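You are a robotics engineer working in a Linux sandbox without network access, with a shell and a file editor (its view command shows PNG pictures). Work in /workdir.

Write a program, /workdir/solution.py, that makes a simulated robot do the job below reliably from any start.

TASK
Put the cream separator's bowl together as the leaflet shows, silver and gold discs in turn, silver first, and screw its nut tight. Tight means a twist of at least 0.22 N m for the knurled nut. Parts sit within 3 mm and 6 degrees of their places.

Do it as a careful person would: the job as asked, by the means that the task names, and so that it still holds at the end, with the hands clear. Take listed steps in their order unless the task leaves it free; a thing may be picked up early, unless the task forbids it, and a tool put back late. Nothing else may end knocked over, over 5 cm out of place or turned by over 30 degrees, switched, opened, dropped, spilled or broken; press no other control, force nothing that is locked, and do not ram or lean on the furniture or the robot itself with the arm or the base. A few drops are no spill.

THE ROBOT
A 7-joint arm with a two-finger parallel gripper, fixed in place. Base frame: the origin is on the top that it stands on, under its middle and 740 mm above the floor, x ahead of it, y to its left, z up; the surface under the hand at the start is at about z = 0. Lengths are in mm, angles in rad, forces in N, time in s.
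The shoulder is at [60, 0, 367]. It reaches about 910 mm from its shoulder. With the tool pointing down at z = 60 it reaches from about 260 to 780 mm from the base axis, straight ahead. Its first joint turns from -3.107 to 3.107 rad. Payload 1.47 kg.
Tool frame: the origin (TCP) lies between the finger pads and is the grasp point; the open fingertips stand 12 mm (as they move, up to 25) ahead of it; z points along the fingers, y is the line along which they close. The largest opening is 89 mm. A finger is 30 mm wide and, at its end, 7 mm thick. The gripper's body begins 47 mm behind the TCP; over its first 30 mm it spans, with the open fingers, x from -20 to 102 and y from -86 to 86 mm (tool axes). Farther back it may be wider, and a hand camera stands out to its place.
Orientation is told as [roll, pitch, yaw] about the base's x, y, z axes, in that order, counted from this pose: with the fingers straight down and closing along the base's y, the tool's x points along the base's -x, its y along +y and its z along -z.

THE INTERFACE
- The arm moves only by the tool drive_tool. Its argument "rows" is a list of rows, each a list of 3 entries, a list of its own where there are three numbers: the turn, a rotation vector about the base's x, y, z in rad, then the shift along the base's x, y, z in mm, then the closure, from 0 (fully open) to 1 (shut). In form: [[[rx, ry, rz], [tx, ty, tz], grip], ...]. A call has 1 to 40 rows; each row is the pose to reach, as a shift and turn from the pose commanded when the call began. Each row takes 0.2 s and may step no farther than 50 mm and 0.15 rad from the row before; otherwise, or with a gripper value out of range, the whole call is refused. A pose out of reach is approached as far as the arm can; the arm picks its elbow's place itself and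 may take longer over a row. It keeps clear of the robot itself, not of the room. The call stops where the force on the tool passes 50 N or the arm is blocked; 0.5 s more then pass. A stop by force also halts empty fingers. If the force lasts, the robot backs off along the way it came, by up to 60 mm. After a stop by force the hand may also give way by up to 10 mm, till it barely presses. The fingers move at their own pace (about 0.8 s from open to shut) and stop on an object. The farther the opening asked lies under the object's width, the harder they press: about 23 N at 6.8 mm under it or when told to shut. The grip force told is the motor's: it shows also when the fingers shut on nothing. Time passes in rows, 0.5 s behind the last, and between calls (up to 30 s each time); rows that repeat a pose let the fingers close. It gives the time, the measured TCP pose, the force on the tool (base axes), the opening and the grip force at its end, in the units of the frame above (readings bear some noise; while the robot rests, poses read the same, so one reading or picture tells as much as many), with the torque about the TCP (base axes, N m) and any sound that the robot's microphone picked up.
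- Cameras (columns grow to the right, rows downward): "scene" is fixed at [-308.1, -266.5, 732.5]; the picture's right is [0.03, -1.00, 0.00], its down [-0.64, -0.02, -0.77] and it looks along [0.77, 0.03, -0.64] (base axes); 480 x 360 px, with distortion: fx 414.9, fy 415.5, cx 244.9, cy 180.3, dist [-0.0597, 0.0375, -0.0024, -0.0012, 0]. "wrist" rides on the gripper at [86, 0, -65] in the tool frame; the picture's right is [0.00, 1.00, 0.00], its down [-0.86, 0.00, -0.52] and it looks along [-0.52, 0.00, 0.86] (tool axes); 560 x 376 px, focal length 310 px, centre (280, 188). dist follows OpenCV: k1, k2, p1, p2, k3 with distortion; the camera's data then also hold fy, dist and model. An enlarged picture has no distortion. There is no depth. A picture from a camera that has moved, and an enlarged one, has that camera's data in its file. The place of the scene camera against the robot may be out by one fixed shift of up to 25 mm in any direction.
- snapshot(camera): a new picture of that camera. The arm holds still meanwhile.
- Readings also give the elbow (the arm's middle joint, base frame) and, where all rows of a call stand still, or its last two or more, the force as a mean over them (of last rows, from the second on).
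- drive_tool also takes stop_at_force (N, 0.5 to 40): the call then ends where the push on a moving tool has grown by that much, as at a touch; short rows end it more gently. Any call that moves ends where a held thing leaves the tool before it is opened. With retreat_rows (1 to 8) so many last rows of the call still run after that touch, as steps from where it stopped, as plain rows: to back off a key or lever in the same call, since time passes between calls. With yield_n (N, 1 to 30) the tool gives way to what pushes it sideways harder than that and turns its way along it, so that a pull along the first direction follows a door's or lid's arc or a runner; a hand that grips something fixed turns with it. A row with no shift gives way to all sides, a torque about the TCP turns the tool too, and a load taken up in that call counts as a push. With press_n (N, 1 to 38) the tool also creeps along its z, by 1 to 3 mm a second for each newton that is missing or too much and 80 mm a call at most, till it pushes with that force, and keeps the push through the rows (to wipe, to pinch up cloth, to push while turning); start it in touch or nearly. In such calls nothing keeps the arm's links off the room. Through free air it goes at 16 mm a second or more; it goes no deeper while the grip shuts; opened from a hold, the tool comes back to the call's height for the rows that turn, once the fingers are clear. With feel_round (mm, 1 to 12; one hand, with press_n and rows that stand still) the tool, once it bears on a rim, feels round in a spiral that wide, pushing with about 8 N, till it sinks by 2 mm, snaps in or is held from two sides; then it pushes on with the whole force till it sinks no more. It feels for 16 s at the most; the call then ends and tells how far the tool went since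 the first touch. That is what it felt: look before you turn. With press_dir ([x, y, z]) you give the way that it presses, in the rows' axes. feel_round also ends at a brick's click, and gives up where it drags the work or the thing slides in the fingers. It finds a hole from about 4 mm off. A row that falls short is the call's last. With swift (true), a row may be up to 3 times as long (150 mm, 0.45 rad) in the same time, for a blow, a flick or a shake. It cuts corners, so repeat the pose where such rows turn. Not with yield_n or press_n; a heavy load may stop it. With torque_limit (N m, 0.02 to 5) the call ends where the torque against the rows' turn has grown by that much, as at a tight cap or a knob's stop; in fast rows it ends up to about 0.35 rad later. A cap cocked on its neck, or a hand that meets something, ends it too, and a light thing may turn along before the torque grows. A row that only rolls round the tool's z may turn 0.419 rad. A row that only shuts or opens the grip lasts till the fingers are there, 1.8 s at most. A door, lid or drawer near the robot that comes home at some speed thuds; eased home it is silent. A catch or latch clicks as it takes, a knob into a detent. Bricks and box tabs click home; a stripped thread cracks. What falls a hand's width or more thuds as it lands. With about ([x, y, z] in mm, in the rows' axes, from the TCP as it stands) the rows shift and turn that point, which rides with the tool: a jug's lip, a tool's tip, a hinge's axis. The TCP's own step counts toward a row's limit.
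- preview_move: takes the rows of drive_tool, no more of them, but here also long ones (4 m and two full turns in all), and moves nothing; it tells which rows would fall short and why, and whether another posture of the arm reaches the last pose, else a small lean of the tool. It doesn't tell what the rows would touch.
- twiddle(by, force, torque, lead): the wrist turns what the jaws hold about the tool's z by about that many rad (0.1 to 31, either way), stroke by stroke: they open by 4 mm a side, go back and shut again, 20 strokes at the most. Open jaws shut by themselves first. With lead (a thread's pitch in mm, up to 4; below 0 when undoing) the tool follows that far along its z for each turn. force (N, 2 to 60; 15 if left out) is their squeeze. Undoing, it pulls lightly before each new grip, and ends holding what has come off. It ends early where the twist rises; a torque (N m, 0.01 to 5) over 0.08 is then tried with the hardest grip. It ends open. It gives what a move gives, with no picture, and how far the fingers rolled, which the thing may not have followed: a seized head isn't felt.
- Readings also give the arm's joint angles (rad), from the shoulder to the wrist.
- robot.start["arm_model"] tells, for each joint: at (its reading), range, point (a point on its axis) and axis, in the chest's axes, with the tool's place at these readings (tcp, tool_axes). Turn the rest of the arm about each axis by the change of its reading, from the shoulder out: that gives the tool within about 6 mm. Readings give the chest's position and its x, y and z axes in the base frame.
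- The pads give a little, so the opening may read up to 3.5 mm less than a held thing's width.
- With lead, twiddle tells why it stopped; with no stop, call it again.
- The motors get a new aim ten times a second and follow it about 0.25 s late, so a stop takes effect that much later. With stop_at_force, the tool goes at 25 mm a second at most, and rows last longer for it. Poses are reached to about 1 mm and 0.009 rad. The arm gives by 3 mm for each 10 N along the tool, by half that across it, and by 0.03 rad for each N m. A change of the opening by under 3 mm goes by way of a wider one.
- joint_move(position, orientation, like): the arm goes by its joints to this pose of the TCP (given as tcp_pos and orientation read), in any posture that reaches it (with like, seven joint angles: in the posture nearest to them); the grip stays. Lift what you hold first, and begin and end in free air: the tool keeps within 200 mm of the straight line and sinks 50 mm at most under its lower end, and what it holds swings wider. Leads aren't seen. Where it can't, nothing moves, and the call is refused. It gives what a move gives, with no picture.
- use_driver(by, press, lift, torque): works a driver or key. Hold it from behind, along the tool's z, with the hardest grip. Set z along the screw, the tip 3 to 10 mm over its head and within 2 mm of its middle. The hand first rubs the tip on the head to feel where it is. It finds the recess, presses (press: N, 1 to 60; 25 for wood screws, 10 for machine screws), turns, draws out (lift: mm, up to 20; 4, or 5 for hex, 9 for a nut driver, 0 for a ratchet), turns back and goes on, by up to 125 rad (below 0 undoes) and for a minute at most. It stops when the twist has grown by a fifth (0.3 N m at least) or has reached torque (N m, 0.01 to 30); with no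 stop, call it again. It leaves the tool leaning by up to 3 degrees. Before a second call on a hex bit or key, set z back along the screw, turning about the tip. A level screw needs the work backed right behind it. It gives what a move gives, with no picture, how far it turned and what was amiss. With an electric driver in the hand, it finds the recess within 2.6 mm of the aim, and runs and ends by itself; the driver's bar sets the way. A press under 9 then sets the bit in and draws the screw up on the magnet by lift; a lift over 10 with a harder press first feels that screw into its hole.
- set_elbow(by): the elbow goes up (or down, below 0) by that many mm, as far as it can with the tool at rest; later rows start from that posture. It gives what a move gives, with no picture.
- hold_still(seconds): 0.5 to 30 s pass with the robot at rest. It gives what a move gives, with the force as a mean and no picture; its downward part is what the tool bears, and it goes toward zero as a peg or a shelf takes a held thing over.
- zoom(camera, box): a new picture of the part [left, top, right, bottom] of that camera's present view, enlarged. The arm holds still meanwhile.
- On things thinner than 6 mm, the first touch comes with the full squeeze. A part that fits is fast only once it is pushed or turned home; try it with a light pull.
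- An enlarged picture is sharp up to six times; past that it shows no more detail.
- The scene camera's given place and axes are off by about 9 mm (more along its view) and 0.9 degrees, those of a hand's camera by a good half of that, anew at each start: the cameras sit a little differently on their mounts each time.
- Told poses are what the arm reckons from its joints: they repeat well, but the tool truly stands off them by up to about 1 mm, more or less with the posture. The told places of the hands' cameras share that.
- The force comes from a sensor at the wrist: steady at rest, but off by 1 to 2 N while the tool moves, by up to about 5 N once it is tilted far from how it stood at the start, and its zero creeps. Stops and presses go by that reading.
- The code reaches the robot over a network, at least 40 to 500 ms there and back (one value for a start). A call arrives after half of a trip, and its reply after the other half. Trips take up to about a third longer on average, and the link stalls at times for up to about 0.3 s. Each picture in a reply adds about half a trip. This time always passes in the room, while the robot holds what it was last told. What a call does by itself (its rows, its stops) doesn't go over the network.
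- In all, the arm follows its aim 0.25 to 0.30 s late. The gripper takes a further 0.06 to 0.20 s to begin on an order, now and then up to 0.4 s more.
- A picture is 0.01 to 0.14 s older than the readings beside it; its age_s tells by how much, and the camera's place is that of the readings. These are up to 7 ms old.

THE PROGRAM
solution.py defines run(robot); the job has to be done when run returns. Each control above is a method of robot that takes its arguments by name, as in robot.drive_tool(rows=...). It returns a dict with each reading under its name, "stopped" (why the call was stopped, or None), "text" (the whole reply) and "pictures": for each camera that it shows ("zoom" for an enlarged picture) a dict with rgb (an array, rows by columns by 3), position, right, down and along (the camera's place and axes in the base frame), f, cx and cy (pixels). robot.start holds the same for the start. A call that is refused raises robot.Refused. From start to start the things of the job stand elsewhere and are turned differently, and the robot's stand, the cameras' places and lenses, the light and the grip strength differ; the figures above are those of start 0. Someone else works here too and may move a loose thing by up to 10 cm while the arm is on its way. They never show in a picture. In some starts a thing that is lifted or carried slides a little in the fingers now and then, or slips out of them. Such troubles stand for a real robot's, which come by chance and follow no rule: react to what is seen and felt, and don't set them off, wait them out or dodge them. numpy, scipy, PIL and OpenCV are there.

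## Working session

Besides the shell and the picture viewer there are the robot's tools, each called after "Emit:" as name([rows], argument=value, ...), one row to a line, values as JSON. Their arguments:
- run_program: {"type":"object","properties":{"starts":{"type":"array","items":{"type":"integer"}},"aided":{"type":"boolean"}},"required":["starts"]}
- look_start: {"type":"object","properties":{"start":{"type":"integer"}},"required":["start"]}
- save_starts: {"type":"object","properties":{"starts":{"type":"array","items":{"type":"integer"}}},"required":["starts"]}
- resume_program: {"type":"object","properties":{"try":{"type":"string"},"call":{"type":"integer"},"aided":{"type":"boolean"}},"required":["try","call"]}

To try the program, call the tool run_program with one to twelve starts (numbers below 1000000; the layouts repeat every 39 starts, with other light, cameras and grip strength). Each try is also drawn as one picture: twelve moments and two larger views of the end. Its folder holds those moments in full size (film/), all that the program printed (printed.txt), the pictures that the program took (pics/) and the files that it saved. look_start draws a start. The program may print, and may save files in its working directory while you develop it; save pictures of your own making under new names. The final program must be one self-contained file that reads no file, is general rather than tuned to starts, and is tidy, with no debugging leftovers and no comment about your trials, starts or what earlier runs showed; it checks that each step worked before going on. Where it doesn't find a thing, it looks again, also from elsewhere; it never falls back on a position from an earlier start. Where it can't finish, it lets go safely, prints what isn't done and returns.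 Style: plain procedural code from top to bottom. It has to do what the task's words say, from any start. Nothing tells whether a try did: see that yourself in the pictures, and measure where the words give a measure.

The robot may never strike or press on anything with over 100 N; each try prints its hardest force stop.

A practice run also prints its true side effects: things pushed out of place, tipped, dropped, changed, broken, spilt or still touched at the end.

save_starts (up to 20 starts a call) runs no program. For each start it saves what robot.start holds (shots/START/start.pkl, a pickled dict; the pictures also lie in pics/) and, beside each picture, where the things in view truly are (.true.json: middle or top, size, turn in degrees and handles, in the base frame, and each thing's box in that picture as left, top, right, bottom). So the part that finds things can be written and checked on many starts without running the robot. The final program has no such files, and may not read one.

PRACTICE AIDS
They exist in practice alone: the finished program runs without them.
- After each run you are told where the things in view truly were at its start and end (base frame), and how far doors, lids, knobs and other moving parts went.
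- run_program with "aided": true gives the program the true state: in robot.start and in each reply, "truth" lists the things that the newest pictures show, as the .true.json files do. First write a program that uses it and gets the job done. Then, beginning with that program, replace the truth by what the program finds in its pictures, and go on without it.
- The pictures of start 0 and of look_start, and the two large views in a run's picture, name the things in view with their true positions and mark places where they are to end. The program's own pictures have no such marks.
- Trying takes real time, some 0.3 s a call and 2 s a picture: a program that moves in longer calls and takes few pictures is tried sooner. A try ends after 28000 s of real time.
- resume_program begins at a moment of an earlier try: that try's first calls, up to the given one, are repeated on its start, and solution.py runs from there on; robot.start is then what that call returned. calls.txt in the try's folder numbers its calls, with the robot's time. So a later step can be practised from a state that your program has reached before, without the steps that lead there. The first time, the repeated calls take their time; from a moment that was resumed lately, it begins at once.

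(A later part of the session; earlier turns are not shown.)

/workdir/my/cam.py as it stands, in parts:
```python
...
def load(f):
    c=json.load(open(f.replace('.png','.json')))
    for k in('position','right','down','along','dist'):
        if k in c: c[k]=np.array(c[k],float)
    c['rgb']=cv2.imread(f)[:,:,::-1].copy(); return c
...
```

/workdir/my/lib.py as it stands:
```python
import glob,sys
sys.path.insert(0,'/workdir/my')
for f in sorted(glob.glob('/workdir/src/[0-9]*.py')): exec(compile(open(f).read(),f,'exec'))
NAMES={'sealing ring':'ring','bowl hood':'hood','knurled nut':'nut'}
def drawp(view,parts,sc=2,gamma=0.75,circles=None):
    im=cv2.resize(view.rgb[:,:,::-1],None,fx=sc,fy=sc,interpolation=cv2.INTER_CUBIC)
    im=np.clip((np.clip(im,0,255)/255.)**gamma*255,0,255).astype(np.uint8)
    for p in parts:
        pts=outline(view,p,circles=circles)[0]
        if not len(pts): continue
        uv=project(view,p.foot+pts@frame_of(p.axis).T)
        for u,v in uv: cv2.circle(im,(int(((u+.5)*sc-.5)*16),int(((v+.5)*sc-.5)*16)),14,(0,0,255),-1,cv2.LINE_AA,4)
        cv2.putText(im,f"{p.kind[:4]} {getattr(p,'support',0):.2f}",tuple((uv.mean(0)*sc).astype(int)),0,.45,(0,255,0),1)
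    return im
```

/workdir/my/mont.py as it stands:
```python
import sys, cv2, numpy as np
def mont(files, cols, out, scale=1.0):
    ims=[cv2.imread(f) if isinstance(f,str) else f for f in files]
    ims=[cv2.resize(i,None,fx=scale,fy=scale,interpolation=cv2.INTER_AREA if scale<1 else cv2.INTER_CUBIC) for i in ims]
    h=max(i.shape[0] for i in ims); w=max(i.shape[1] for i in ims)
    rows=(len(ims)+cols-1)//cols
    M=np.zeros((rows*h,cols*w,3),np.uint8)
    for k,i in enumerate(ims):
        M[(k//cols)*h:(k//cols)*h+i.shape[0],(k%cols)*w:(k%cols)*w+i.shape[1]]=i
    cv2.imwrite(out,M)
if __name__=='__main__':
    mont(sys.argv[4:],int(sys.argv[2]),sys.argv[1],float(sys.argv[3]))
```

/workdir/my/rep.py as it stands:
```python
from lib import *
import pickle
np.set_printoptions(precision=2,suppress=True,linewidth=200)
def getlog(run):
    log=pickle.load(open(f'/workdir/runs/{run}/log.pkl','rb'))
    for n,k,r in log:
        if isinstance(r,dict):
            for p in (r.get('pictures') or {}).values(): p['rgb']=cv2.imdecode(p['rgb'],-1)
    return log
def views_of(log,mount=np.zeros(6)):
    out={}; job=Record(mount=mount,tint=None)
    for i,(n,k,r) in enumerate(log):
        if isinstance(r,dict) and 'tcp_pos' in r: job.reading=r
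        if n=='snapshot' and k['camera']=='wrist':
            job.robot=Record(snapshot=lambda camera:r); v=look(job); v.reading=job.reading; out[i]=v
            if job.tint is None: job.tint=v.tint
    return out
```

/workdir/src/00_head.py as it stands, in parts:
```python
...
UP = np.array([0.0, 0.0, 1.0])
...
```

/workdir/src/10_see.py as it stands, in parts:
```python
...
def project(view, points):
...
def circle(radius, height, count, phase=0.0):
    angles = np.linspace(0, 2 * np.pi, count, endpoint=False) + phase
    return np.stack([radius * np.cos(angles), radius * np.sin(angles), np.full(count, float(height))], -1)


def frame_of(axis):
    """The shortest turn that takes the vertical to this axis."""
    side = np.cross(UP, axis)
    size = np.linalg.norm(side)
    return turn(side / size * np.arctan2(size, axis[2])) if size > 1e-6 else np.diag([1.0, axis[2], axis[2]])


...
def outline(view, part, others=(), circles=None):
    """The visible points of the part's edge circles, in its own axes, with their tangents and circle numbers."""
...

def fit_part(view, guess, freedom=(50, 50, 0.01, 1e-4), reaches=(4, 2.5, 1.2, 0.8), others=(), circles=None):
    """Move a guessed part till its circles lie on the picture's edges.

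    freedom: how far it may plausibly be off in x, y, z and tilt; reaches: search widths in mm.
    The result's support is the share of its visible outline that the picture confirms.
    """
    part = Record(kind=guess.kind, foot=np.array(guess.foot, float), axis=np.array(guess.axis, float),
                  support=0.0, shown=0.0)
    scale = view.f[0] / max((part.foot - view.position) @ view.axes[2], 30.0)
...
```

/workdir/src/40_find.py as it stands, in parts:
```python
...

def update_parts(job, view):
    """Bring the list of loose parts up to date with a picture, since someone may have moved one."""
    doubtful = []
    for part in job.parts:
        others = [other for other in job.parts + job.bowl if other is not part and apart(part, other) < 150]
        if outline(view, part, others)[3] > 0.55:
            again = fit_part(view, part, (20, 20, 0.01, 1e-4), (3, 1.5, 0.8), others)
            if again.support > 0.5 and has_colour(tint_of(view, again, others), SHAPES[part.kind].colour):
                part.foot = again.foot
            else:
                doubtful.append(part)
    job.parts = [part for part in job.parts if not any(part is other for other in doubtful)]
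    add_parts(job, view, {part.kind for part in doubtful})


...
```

```bash
cd /workdir; cat runs/010_start0/out.txt | cut -c1-170; tail -32 runs/010_start7/out.txt | head -24| cut -c1-220
```

```text
[10] mount [ 8.1  0.5  1.3 -0.9  2.2 -9.7] base [ 479.1 -310.7   -0. ] 15 27.0
[16] pick ring at [ 593.2 -109.9   12. ] cost 14.5 close [ 1.5 -0.   0.1] 0.71 [-0.4  1.1  0.1  1.2  0.2  1.5 -2.8]
[19]    short 0.0 width 6.5 F [-0.2, 0.0, 0.1]
[22]    held moved [ 0.2 -0.8 -0.5] tilt [-0.017 -0.034 -0.013] 0.81
[22]    spindle [ 1.3 -0.3  0. ] 0.59 [-0.9  1.  -0.1  1.   0.4  1.7 -2.7]
[24]    reached 48.1 of 47.5 F [-0.3, 0.0, 0.7] w 6.5 stopped in row 18: the force on the tool changed by as much as was asked; the commanded pose now lies on the row's l
[27]    seat [ 0.7 -0.4 -3. ] tilt [-0.05 -0.02] 0.94 [0.83 0.06]
[33] pick distributor at [ 770.  -220.3   -0. ] cost 0.9 close [ 0.1 -0.2  0.4] 0.82 [-0.5  1.2  0.1  1.   0.7  1.  -1.7]
[36]    short 0.0 width 22.0 F [-0.1, -0.1, 0.3]
[39]    held moved [ 0.3 -0.4  0.4] tilt [-0.004  0.005 -0.003] 0.72
[39]    spindle [-1.  -0.1 -0. ] 0.64 [-0.9  0.5 -0.1  1.9  0.7  1.2 -2.3]
[41]    reached 70.9 of 39.5 F [2.2, -0.9, 0.2] w 22.0 stopped in row 14: the force on the tool changed by as much as was asked; the commanded pose now lies on the row's 
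[44]    held moved [ 0.1 -0.2  0.4] tilt [-0.007 -0.004 -0.005] 0.75
[44]    spindle [-0.7  0.2 -0. ] 0.58 [-0.9  0.5 -0.1  1.9  0.7  1.2 -2.3]
[46]    reached 101.7 of 39.5 F [0.2, -0.7, -0.1] w 22.0 stopped in row 8: the force on the tool changed by as much as was asked; the commanded pose now lies on the row's
[49]    held moved [ 0.   0.1 -0. ] tilt [-0.    -0.002 -0.   ] 0.78
[49]    spindle [-0.8 -0.3 -0. ] 0.59 [-0.9  0.5 -0.1  1.9  0.7  1.2 -2.3]
[51]    reached 40.9 of 39.5 F [0.9, -0.2, 1.0] w 22.0 stopped in row 20: the force on the tool changed by as much as was asked; the commanded pose now lies on the row's 
[54]    seat [1.1 0.1 0.4] tilt [-0.014  0.011] 0.65 [-0.04  0.14]
[59] pick silver disc at [ 358.9 -276.6   24.2] cost 4.2 close [ 0.1 -0.1  1. ] 0.94 [-1.   0.5  0.   2.3  1.   0.8 -2.6]
[62]    short 0.0 width 59.7 F [0.0, 0.0, -0.1]
[65]    held moved [ 0.2 -0.5  0.4] tilt [-0.001  0.015 -0.001] 0.93
[65]    spindle [ 0.2 -1.3 -0. ] 0.66 [-1.   0.5  0.   2.   0.9  0.9 -2.3]
[67]    reached 51.3 of 51.0 F [-1.2, 1.2, 3.0] w 59.7 None
[70]    seat [-0.5 -2.   4. ] tilt [-0.015 -0.047] 0.71 [-0.03  0.11]
[76] pick gold disc at [ 304.8 -205.7   24.2] cost 4.6 close [ 0.  -0.1  0.9] 0.99 [-1.   0.4 -0.   2.4  0.6  0.9 -2.8]
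[79]    short 0.0 width 59.3 F [-0.2, 0.0, 0.5]
[82]    held moved [-0.9 -0.1 -0.4] tilt [-0.001  0.011 -0.001] 0.89
[82]    spindle [-0.7  0.1 -0. ] 0.50 [-1.   0.6 -0.   1.9  0.8  1.1 -2.3]
[84]    reached 90.2 of 54.5 F [-0.1, -0.1, -0.1] w 59.3 stopped in row 11: the force on the tool changed by as much as was asked; the commanded pose now lies on the row'
[87]    held moved [ 0.8 -0.1  0.3] tilt [ 0.004 -0.001  0.003] 0.85
[87]    spindle [-0.7 -0.  -0. ] 0.54 [-1.   0.6 -0.   1.9  0.8  1.1 -2.3]
[89]    reached 54.7 of 54.5 F [-0.2, -0.2, -0.4] w 59.3 None
[92]    seat [-0.6 -0.2 -2.3] tilt [ 0.008 -0.055] 0.82 [ 0.18 -0.76]
[98] pick silver disc at [ 399.5 -189.2   24.2] cost 3.1 close [ 0.  -0.4  1.1] 0.98 [-0.8  0.5  0.   2.2  0.7  0.9 -2.7]
[101]    short 0.0 width 59.3 F [-0.1, -0.2, 0.3]
[104]    held moved [ 0.3 -0.4  0.2] tilt [-0.007  0.008 -0.005] 0.97
[104]    spindle [-0.9  0.1 -0. ] 0.54 [-0.9  0.6 -0.1  1.9  0.8  1.1 -2.3]
[106]    reached 57.7 of 58.0 F [0.0, -0.4, -0.1] w 59.3 None
[109]    seat [-0.9 -2.1  4.2] tilt [0.005 0.005] 0.79 [-0.05  0.14]
[115] pick gold disc at [ 345.  -118.3   24.2] cost 4.3 close [-0.   0.1  1. ] 0.98 [-0.7  0.4  0.1  2.4  0.6  0.9 -2.8]
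[118]    short 0.0 width 59.7 F [-0.5, -0.1, 0.3]
[121]    held moved [-0.4 -0.4 -0.2] tilt [-0.001  0.008 -0.001] 0.85
[121]    spindle [-0.8 -0.6 -0. ] 0.49 [-0.9  0.5 -0.1  1.9  0.8  1.1 -2.3]
[123]    reached 62.3 of 61.5 F [0.0, 0.3, 0.0] w 59.7 None
[126]    seat [-0.2 -0.5  1.4] tilt [-0.021 -0.069] 0.74 [ 0.18 -0.77]
[132] pick silver disc at [ 264.8 -292.8   24.2] cost 3.5 close [ 0.1 -0.5  1.1] 0.98 [-1.2  0.5 -0.   2.2  0.5  1.  -2.8]
[135]    short 0.0 width 59.7 F [-0.2, -0.1, 0.0]
[138]    held moved [-0.1 -0.1 -0.4] tilt [-0.006 -0.002 -0.005] 0.98
[138]    spindle [-0.8 -0.1 -0. ] 0.54 [-1.1  0.5  0.1  1.9  0.7  1.  -2.3]
[140]    reached 79.7 of 65.0 F [0.2, -0.2, -0.2] w 59.7 stopped in row 13: the force on the tool changed by as much as was asked; the commanded pose now lies on the row'
[143]    held moved [-0.4 -0.  -0.6] tilt [ 0.031 -0.001  0.024] 0.98
[143]    spindle [-0.8 -0.  -0. ] 0.63 [-1.1  0.5  0.1  1.9  0.7  1.  -2.3]
[145]    reached 65.6 of 65.0 F [-0.3, 0.0, -0.2] w 59.7 None
[148]    seat [-0.9 -2.2  3. ] tilt [0.019 0.009] 0.80 [-0.05  0.13]
[154] pick gold disc at [290.3 -46.8  24.2] cost 4.7 close [0.  0.1 1. ] 0.94 [-0.5  0.3  0.   2.6  0.5  0.9 -2.9]
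[157]    short 0.0 width 58.1 F [-0.1, -0.1, 0.2]
[160]    held moved [-0.5 -0.4 -0.2] tilt [0.001 0.005 0.001] 0.82
[160]    spindle [-0.6 -0.1 -0. ] 0.56 [-0.8  0.6 -0.2  1.9  0.8  1.1 -2.4]
[162]    reached 68.6 of 68.5 F [0.0, -0.2, -0.1] w 58.1 None
[165]    seat [ 0.3 -0.6 -0.2] tilt [-0.001 -0.018] 0.79 [ 0.19 -0.75]
[171] pick silver disc at [ 210.1 -221.6   24.2] cost 4.8 close [-0.1 -0.3  1.1] 0.96 [-1.2  0.3 -0.   2.5  0.5  0.9 -2.9]
[174]    short 0.0 width 60.0 F [0.1, -0.1, 0.1]
[177]    held moved [-0.1 -0.4 -0.3] tilt [-0.005  0.012 -0.004] 0.95
[177]    spindle [-0.5  0.2 -0. ] 0.56 [-1.   0.5  0.1  1.9  0.7  1.  -2.3]
[179]    reached 72.8 of 72.0 F [0.3, -0.6, 0.0] w 60.0 None
[182]    seat [-0.7 -1.3  1.6] tilt [ 0.004 -0.011] 0.78 [-0.04  0.12]
[188] pick gold disc at [ 155.5 -150.6   24.2] cost 7.0 close [0.1 0.1 1.1] 0.98 [-1.2  0.2  0.   2.7  0.2  0.9 -3.1]
[191]    short 0.0 width 60.0 F [-0.1, 0.0, 0.0]
[194]    held moved [-0.8 -0.6 -0.3] tilt [-0.001  0.015 -0.001] 0.88
[194]    spindle [-0.3 -0.2 -0. ] 0.59 [-1.1  0.6  0.2  1.9  0.7  1.  -2.3]
[196]    reached 75.3 of 75.5 F [0.1, -0.2, 0.0] w 60.0 None
[199]    seat [-0.1 -1.2 -0.2] tilt [ 0.005 -0.015] 0.79 [ 0.19 -0.7 ]
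[205] pick silver disc at [ 249.9 -134.1   24.2] cost 5.2 close [ 0.4 -0.2  1.1] 0.97 [-0.9  0.3 -0.   2.6  0.5  0.9 -2.9]
[208]    short 0.0 width 59.3 F [-0.3, -0.1, 0.0]
[211]    held moved [-0.3 -0.1 -0.2] tilt [-0.005  0.01  -0.004] 0.92
[211]    spindle [ 0.3  0.5 -0. ] 0.48 [-0.9  0.5 -0.1  1.9  0.8  1.1 -2.3]
[213]    reached 78.6 of 79.0 F [0.6, -2.4, 0.0] w 59.3 None
[216]    seat [-0.7 -1.2  1.5] tilt [ 0.001 -0.006] 0.84 [-0.04  0.11]
[222] pick gold disc at [195.7 -61.5  24.2] cost 5.6 close [ 0.2 -0.1  0.5] 0.90 [-0.1  0.1  0.   2.8 -0.4  0.8  3.1]
[225]    short 0.0 width 58.5 F [-0.2, -0.1, 0.3]
[228]    held moved [-0.7  1.5 -0.4] tilt [ 0.002 -0.01   0.001] 0.83
[228]    spindle [1.4 0.6 0. ] 0.72 [-0.1  0.6 -0.2  1.9 -0.6  1.   2.2]
[230]    reached 82.7 of 82.5 F [-0.3, -0.1, 0.0] w 58.5 None
[233]    seat [1.6 1.5 0.3] tilt [ 0.006 -0.005] 0.85 [ 0.19 -0.78]
[239] pick necked disc at [ 667.9 -337.2   -0. ] cost 2.0 close [-0.   0.4 -0.7] 0.93 [-0.3  1.  -0.1  1.4 -0.9  0.7  1.8]
[242]    short 0.0 width 28.1 F [0.0, -0.2, -0.2]
[245]    held moved [ 0.9  0.5 -0.8] tilt [-0.002  0.003 -0.001] 0.86
[245]    spindle [ 1.4  0.3 -0. ] 0.82 [-0.2  0.3 -0.1  2.2 -0.9  0.8  2.2]
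[247]    reached 78.8 of 77.5 F [-0.6, 0.0, 2.6] w 28.1 None
[250]    seat [ 1.3  0.7 -1.8] tilt [0.004 0.007] 0.91 [-0.51  0.71]
[256] pick hood at [ 591.6 -258.9    0. ] cost 1.0 close [-0.9  2.3  0.2] 0.71 [-0.2  0.6 -0.   1.9 -1.   0.8  2.1]
[259]    short 0.0 width 36.5 F [0.3, -0.9, 2.9]
[262]    held moved [ 1.1 -0.6  1.5] tilt [-0.017  0.014 -0.013] 0.98
[262]    spindle [ 1.1 -0.1  0. ] 0.62 [-0.2  0.2 -0.   2.2 -0.9  0.9  2.1]
[264]    reached 46.6 of 35.5 F [-0.2, -0.4, -1.5] w 36.5 stopped in row 20: the force on the tool changed by as much as was asked; the commanded pose now lies on the row
[267]    held moved [ 0.8 -0.5  0.5] tilt [-0.007  0.009 -0.005] 0.98
[267]    spindle [ 1.5 -0.1 -0. ] 0.84 [-0.3  0.2 -0.   2.2 -0.9  0.9  2.1]
[269]    reached 43.1 of 35.5 F [-0.7, -0.4, -1.1] w 36.5 stopped in row 20: the force on the tool changed by as much as was asked; the commanded pose now lies on the row
[272]    held moved [ 0.  -0.4  2.1] tilt [-0.035  0.009 -0.024] 0.97
[272]    spindle [ 0.4 -0.1  0. ] 0.37 [-0.3  0.2 -0.   2.2 -0.9  0.9  2.1]
[274]    reached 37.8 of 35.5 F [-0.1, 0.2, 0.2] w 36.5 stopped in row 21: the force on the tool changed by as much as was asked; the commanded pose now lies on the row's
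[277]    seat [-0.6  0.5  2.1] tilt [-0.001 -0.007] 0.91 [-0.06  0.22]
[282] pick nut at [364.8   8.8   0. ] cost 3.0 close [-0.3 -0.8  0.4] 0.75 [ 0.   0.2 -0.   2.8 -0.   0.1 -0.4]
[285]    short 0.0 width 33.1 F [-0.4, -0.3, 0.0]
[288]    held moved [ 1.1  0.4 -1.4] tilt [-0.012 -0.005  0.   ] 0.78
[288]    spindle [0. 0. 0.] 0.00 [-0.4  0.5 -0.3  1.9  0.2  0.8 -0.2]
[290]    reached 127.1 of 124.0 F [-0.4, -0.2, 0.4] w 32.3 stopped in row 3: the force on the tool changed by as much as was asked; the commanded pose now lies on the row
[291] twiddle 12.008 [480.9, -311.1, 150.1] None
[292] twiddle 12.008 [480.6, -311.6, 147.8] None
[293] twiddle 7.156 [480.8, -311.2, 146.6] the twist at the wrist rose to the torque asked for
[295]    seat [-0.2 -0.8  4.2] tilt [-0.033  0.007] 0.90 [ 0.2  -0.81]
[215] pick gold disc at [817.7 128.8  24.2] cost 2.6 close [ 0.4 -0.4  0.7] 0.98 [ 0.3  1.1 -0.1  1.2 -0.8  0.4  1.4]
[218]    short 0.0 width 59.6 F [-0.4, 0.1, 0.3]
[221]    held moved [-0.4 -0.8  0.2] tilt [ 0.006 -0.001  0.004] 0.97
[221]    spindle [ 0.5 -0.6  0. ] 0.66 [ 1.   0.  -0.1  2.7 -1.   0.8  2.5]
[223]    reached 82.8 of 82.5 F [-0.3, -0.4, 0.2] w 59.6 None
[226]    seat [-0.8  0.1  1.3] tilt [ 0.014 -0.018] 0.79 [ 0.19 -0.85]
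[232] pick necked disc at [231.3  96.9  -0. ] cost 4.5 close [-0.2 -0.7 -0.4] 0.83 [ 0.6  0.2  0.1  2.7 -0.3  0.9  3.1]
[235]    short 0.0 width 28.0 F [0.0, 0.2, 4.4]
[238]    held moved [ 1.7 -0.7 -0.3] tilt [-0.006  0.019 -0.004] 0.90
[238]    spindle [ 1.2 -1.   0. ] 0.63 [ 0.8 -0.1  0.1  2.7 -0.9  0.9  2.4]
[240]    reached 78.5 of 77.5 F [-0.3, -0.5, 1.0] w 28.0 None
[243]    seat [ 0.9 -0.3 -1.6] tilt [-0.044  0.024] 0.70 [-0.54  0.73]
[249] pick hood at [361.   35.3   0. ] cost 1.5 close [ 1.3 -1.  -0. ] 0.68 [ 0.6  0.1 -0.1  2.7 -0.9  0.8  2.6]
[252]    short 0.0 width 37.2 F [0.0, -1.1, 8.2]
[255]    held moved [-2.8 -1.  -2.1] tilt [0.045 0.007 0.037] 0.94
[255]    spindle [ 1.7 -1.3 -0. ] 0.64 [ 0.8 -0.2  0.2  2.7 -0.8  1.   2.2]
[257]    reached 46.2 of 35.5 F [-0.8, -0.5, -0.9] w 37.2 stopped in row 20: the force on the tool changed by as much as was asked; the commanded pose now lies on the row's line, as far along as the tool got
[260]    held moved [-2.  -0.7 -2.2] tilt [0.024 0.004 0.022] 0.92
[260]    spindle [ 1.7 -1.3  0. ] 0.58 [ 0.7 -0.2  0.2  2.7 -0.8  1.   2.2]
[262]    reached 47.4 of 35.5 F [-3.2, -1.2, -1.3] w 36.8 stopped in row 19: the force on the tool changed by as much as was asked; the commanded pose now lies on the row's line, as far along as the tool got
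[265]    held moved [ 2.8 -0.   3.5] tilt [-0.036  0.001 -0.032] 1.00
[265]    spindle [ 1.6 -1.4  0. ] 0.66 [ 0.7 -0.2  0.2  2.7 -0.8  1.   2.2]
[267]    reached 46.9 of 35.5 F [-0.6, 0.2, -1.5] w 36.8 stopped in row 20: the force on the tool changed by as much as was asked; the commanded pose now lies on the row's line, as far along as the tool got
Traceback (most recent call last):
```

View /workdir/runs/010_start0/film.png

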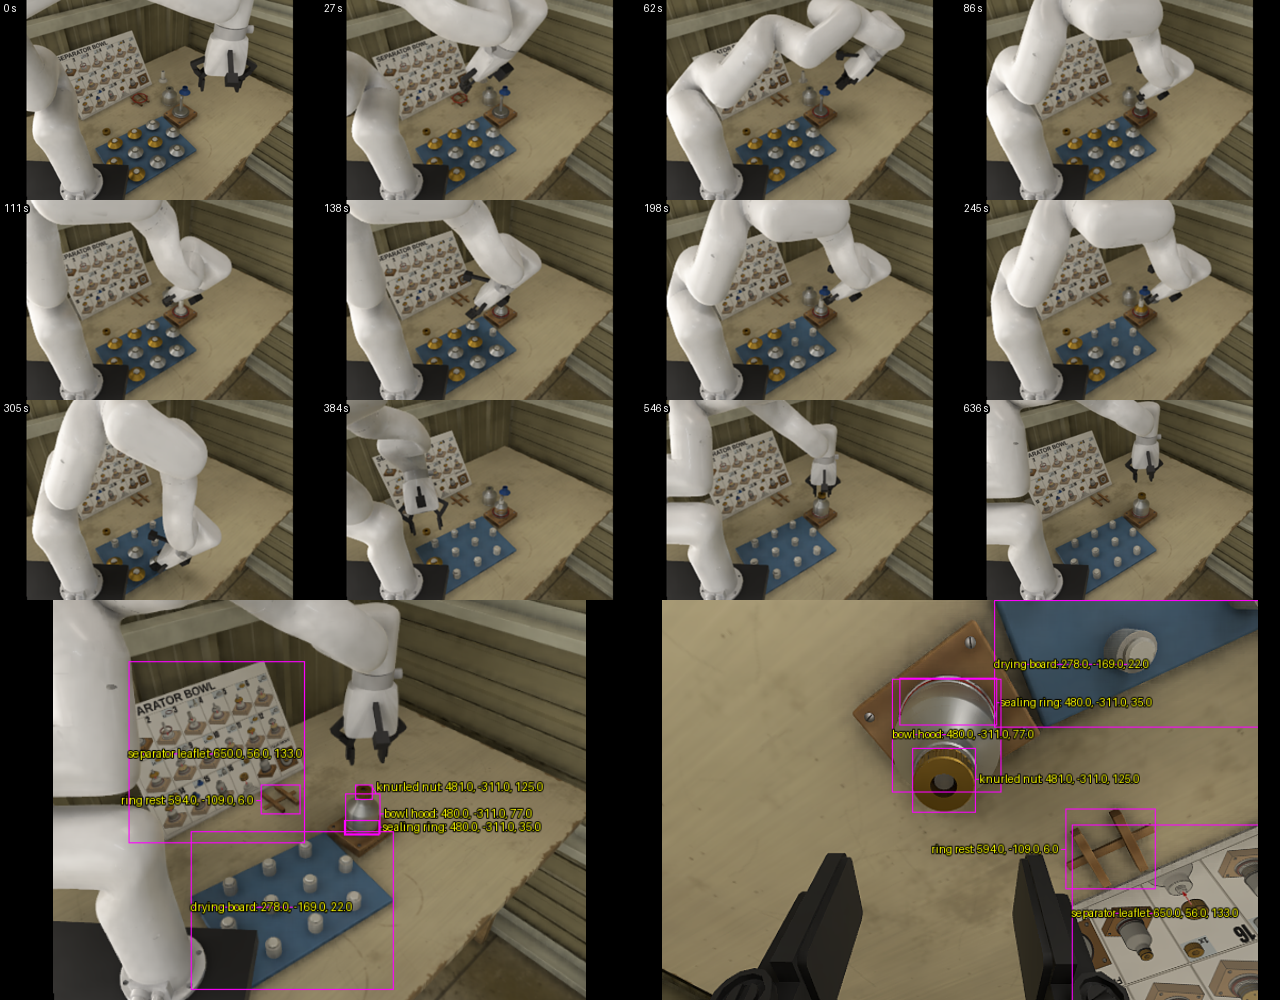

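```bash
cd /workdir/my; cat > replay.py <<'E'
"""Replay a logged try offline (open loop) with hooks on fit_part."""
import lib
from rep import *
G=lib.__dict__
class End(Exception): pass
class Fake:
    def __init__(s,log): s.log,s.i,s.start=log,0,log[0][2]
    class Refused(Exception): pass
    def __getattr__(s,name):
        def call(**k):
            s.i+=1
            if s.i>=len(s.log) or s.log[s.i][0]!=name: raise End(f'{s.i} {name}')
            r=s.log[s.i][2]
            if isinstance(r,str): raise s.Refused(r)
            return r
        return call
def crop(v,parts,centre,mm,size=420,gamma=.8):
    c=project(v,centre); sc=size/(mm*v.f[0]/((centre-v.position)@v.axes[2])); h=size/2/sc
    A=np.float32([[sc,0,-(c[0]-h)*sc],[0,sc,-(c[1]-h)*sc]])
    im=cv2.warpAffine(v.rgb[:,:,::-1]*(.7+.3*v.clear[...,None]),A,(size,size),flags=cv2.INTER_CUBIC)
    im=((im.clip(0,255)/255)**gamma*255).astype(np.uint8)
    for p,others,circles in parts:
        pts=outline(v,p,others,circles)[0]
        if len(pts):
          for u in project(v,p.foot+pts@frame_of(p.axis).T): cv2.circle(im,tuple((A@np.r_[u,1]*16).round().astype(int)),16,(0,0,255),-1,cv2.LINE_AA,4)
    return im
def replay(run,quiet=True):
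    log=getlog(run); f=Fake(log); fits=[]; orig=G['fit_part']
    def hook(view,guess,freedom=(50,50,.01,1e-4),reaches=(4,2.5,1.2,.8),others=(),circles=None):
        p=orig(view,guess,freedom,reaches,others,circles)
        fits.append(Record(i=f.i,view=view,guess=Record(**vars(guess)),part=Record(**vars(p)),others=list(others),circles=circles,caller=sys._getframe(1).f_code.co_name)); return p
    G['fit_part']=hook
    if quiet: G['print']=lambda *a,**k:None
    try: G['run'](f)
    except (End,G['Trouble']) as e: print('end',repr(e))
    G['fit_part']=orig
    return log,fits
E
cat > a.py <<'E'
from replay import *
from mont import mont
for run in ('010_start0','010_start7'):
    log,F=replay(run); F=[f for f in F if f.caller not in('detect','update_parts')]
    pickle.dump(F,open(f'/tmp/{run}.pkl','wb'))
E
time python3 a.py; cat > b.py <<'E'
from replay import *
from mont import mont
ims=[]
for run,I in (('010_start0',(22,39,82,138,262,288)),('010_start7',(255,265))):
    F=pickle.load(open(f'/tmp/{run}.pkl','rb'))
    for i in I:
        fs=[f for f in F if f.i==i]; v=fs[0].view
        ims.append(crop(v,[(f.part,f.others,f.circles) for f in fs],(fs[0].part.foot+fs[1].part.foot*[1,1,0]+UP*140)/2,150,480))
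mont(ims,4,'m1.png')
E
python3 b.py
```

```text
end Trouble('jammed')
real	0m29.127s
user	0m26.311s
sys	0m2.375s
```

View /workdir/my/m1.png

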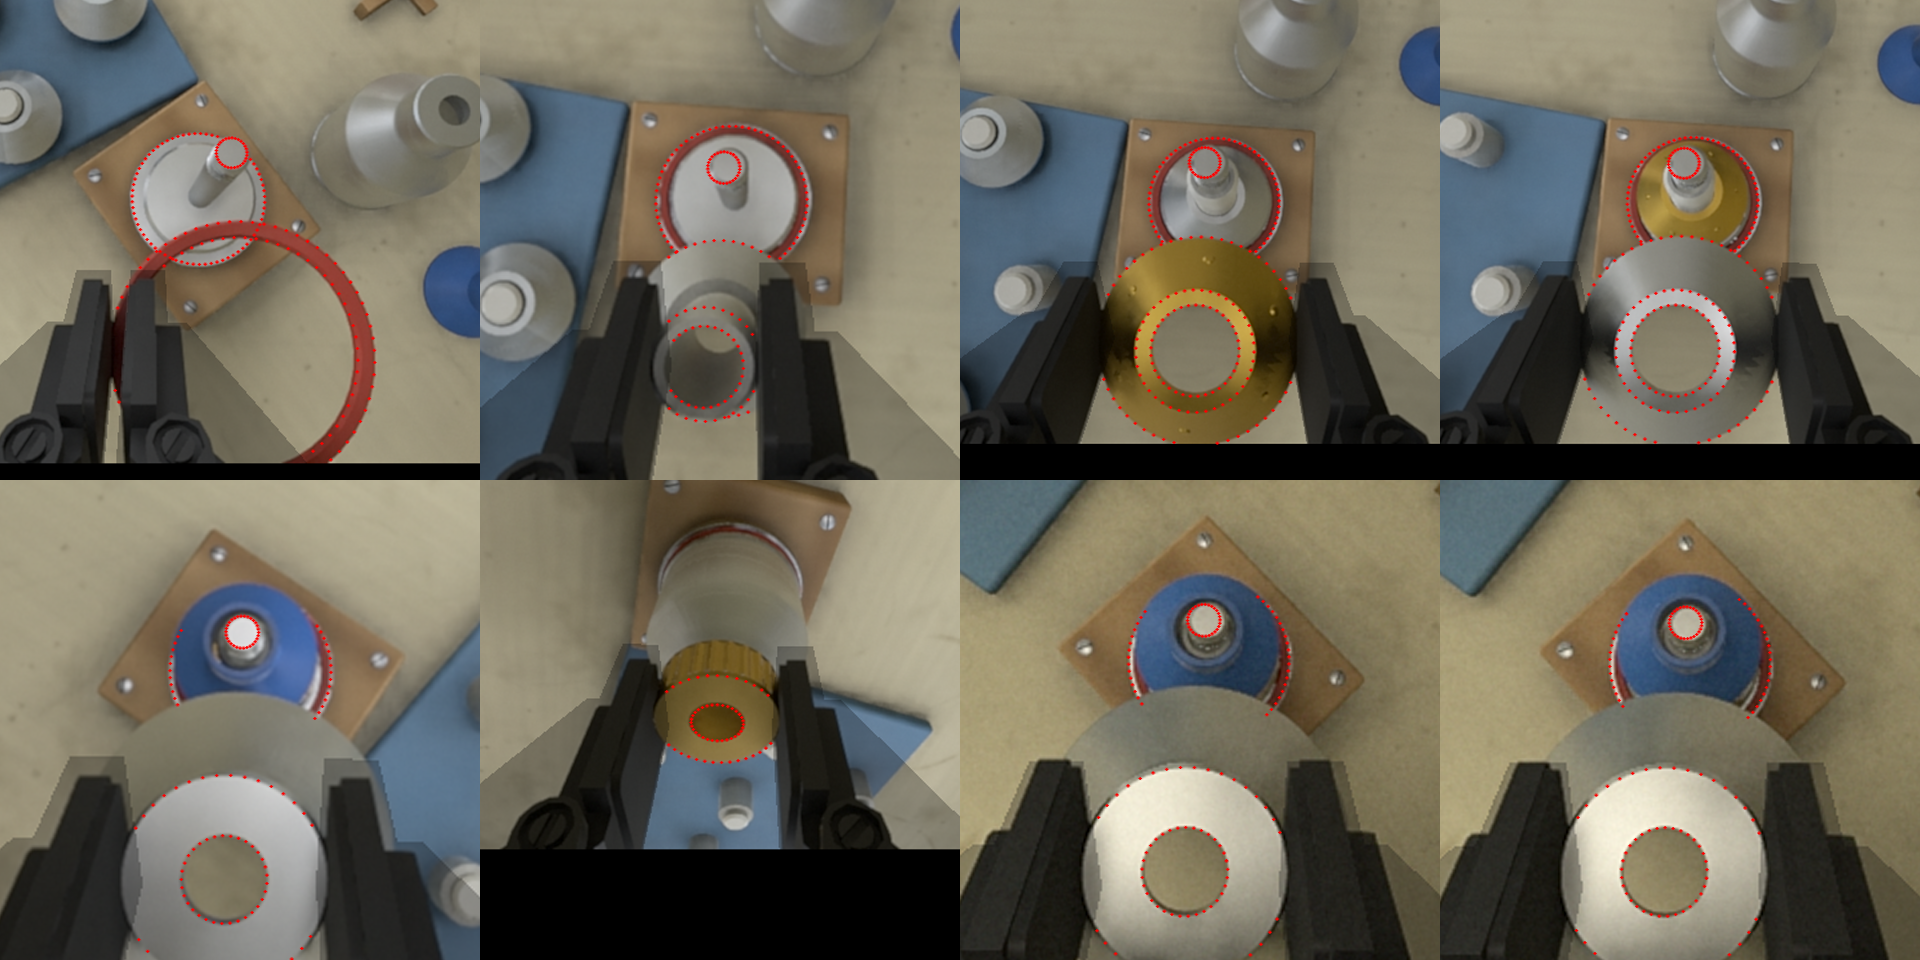

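```bash
cd /workdir/my; cat > b.py <<'E'
from rep import *
for run,I in (('010_start0',(41,46,84,140,264,269,290)),('010_start7',(257,262))):
    log=getlog(run)
    for i in I:
        n,k,r=log[i]; p0=np.array(log[i-1][2]['tcp_pos'])
        print(i,np.array(r['tcp_pos'])-p0,r['ft_force'],r['moment'],r['stopped'][40:], [l for l in r['text'].split('\n') if l.split(':')[0] not in r or l.startswith('sound')])
print(r['text'])
log=getlog('010_start0')
aim=None
E
python3 b.py
```

```text
41 [  1.7  -0.4 -59.4] [2.2, -0.9, 0.2] [-0.01, -0.04, -0.05]  changed by as much as was asked; the commanded pose now lies on the row's line, as far along as the tool got []
46 [  0.6  -1.2 -29. ] [0.2, -0.7, -0.1] [0.01, -0.02, -0.02] changed by as much as was asked; the commanded pose now lies on the row's line, as far along as the tool got []
84 [ -0.2  -0.3 -41.4] [-0.1, -0.1, -0.1] [0.0, 0.03, -0.01]  changed by as much as was asked; the commanded pose now lies on the row's line, as far along as the tool got []
140 [  0.1  -0.1 -51. ] [0.2, -0.2, -0.2] [0.02, 0.02, 0.01]  changed by as much as was asked; the commanded pose now lies on the row's line, as far along as the tool got []
264 [ -0.1   0.6 -84.1] [-0.2, -0.4, -1.5] [0.03, -0.06, 0.01]  changed by as much as was asked; the commanded pose now lies on the row's line, as far along as the tool got []
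269 [  0.1  -1.  -87.7] [-0.7, -0.4, -1.1] [0.0, -0.07, 0.03]  changed by as much as was asked; the commanded pose now lies on the row's line, as far along as the tool got []
290 [-0.4 -0.6 -4.2] [-0.4, -0.2, 0.4] [0.05, 0.0, -0.01] changed by as much as was asked; the commanded pose now lies on the row's line, as far along as the tool got []
257 [  0.   -0.3 -84.9] [-0.8, -0.5, -0.9] [0.01, 0.02, 0.01]  changed by as much as was asked; the commanded pose now lies on the row's line, as far along as the tool got []
262 [ -0.4   0.2 -83.2] [-3.2, -1.2, -1.3] [-0.06, 0.01, -0.01]  changed by as much as was asked; the commanded pose now lies on the row's line, as far along as the tool got []
time_s: 448.7
tcp_pos: [385.5, 136.8, 140.0]
orientation: [0.018, 0.752, 2.391]
ft_force: [-3.2, -1.2, -1.3]
moment: [-0.06, 0.01, -0.01]
grip_width: 36.8
grasp_force: 27.0
joint angles: [0.599, 0.113, 0.143, 2.641, -1.239, 0.824, 2.58]
elbow: [126.0, 54.1, 652.1]
joints allow a turn about the tool's z of: [0.349, -5.585]
chest position: [0.1, -0.1, 366.9]
chest axes: [[1.0, 0.0, 0.0], [0.0, 1.0, 0.0], [0.0, 0.0, 1.0]]
stopped in row 19: the force on the tool changed by as much as was asked; the commanded pose now lies on the row's line, as far along as the tool got
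```

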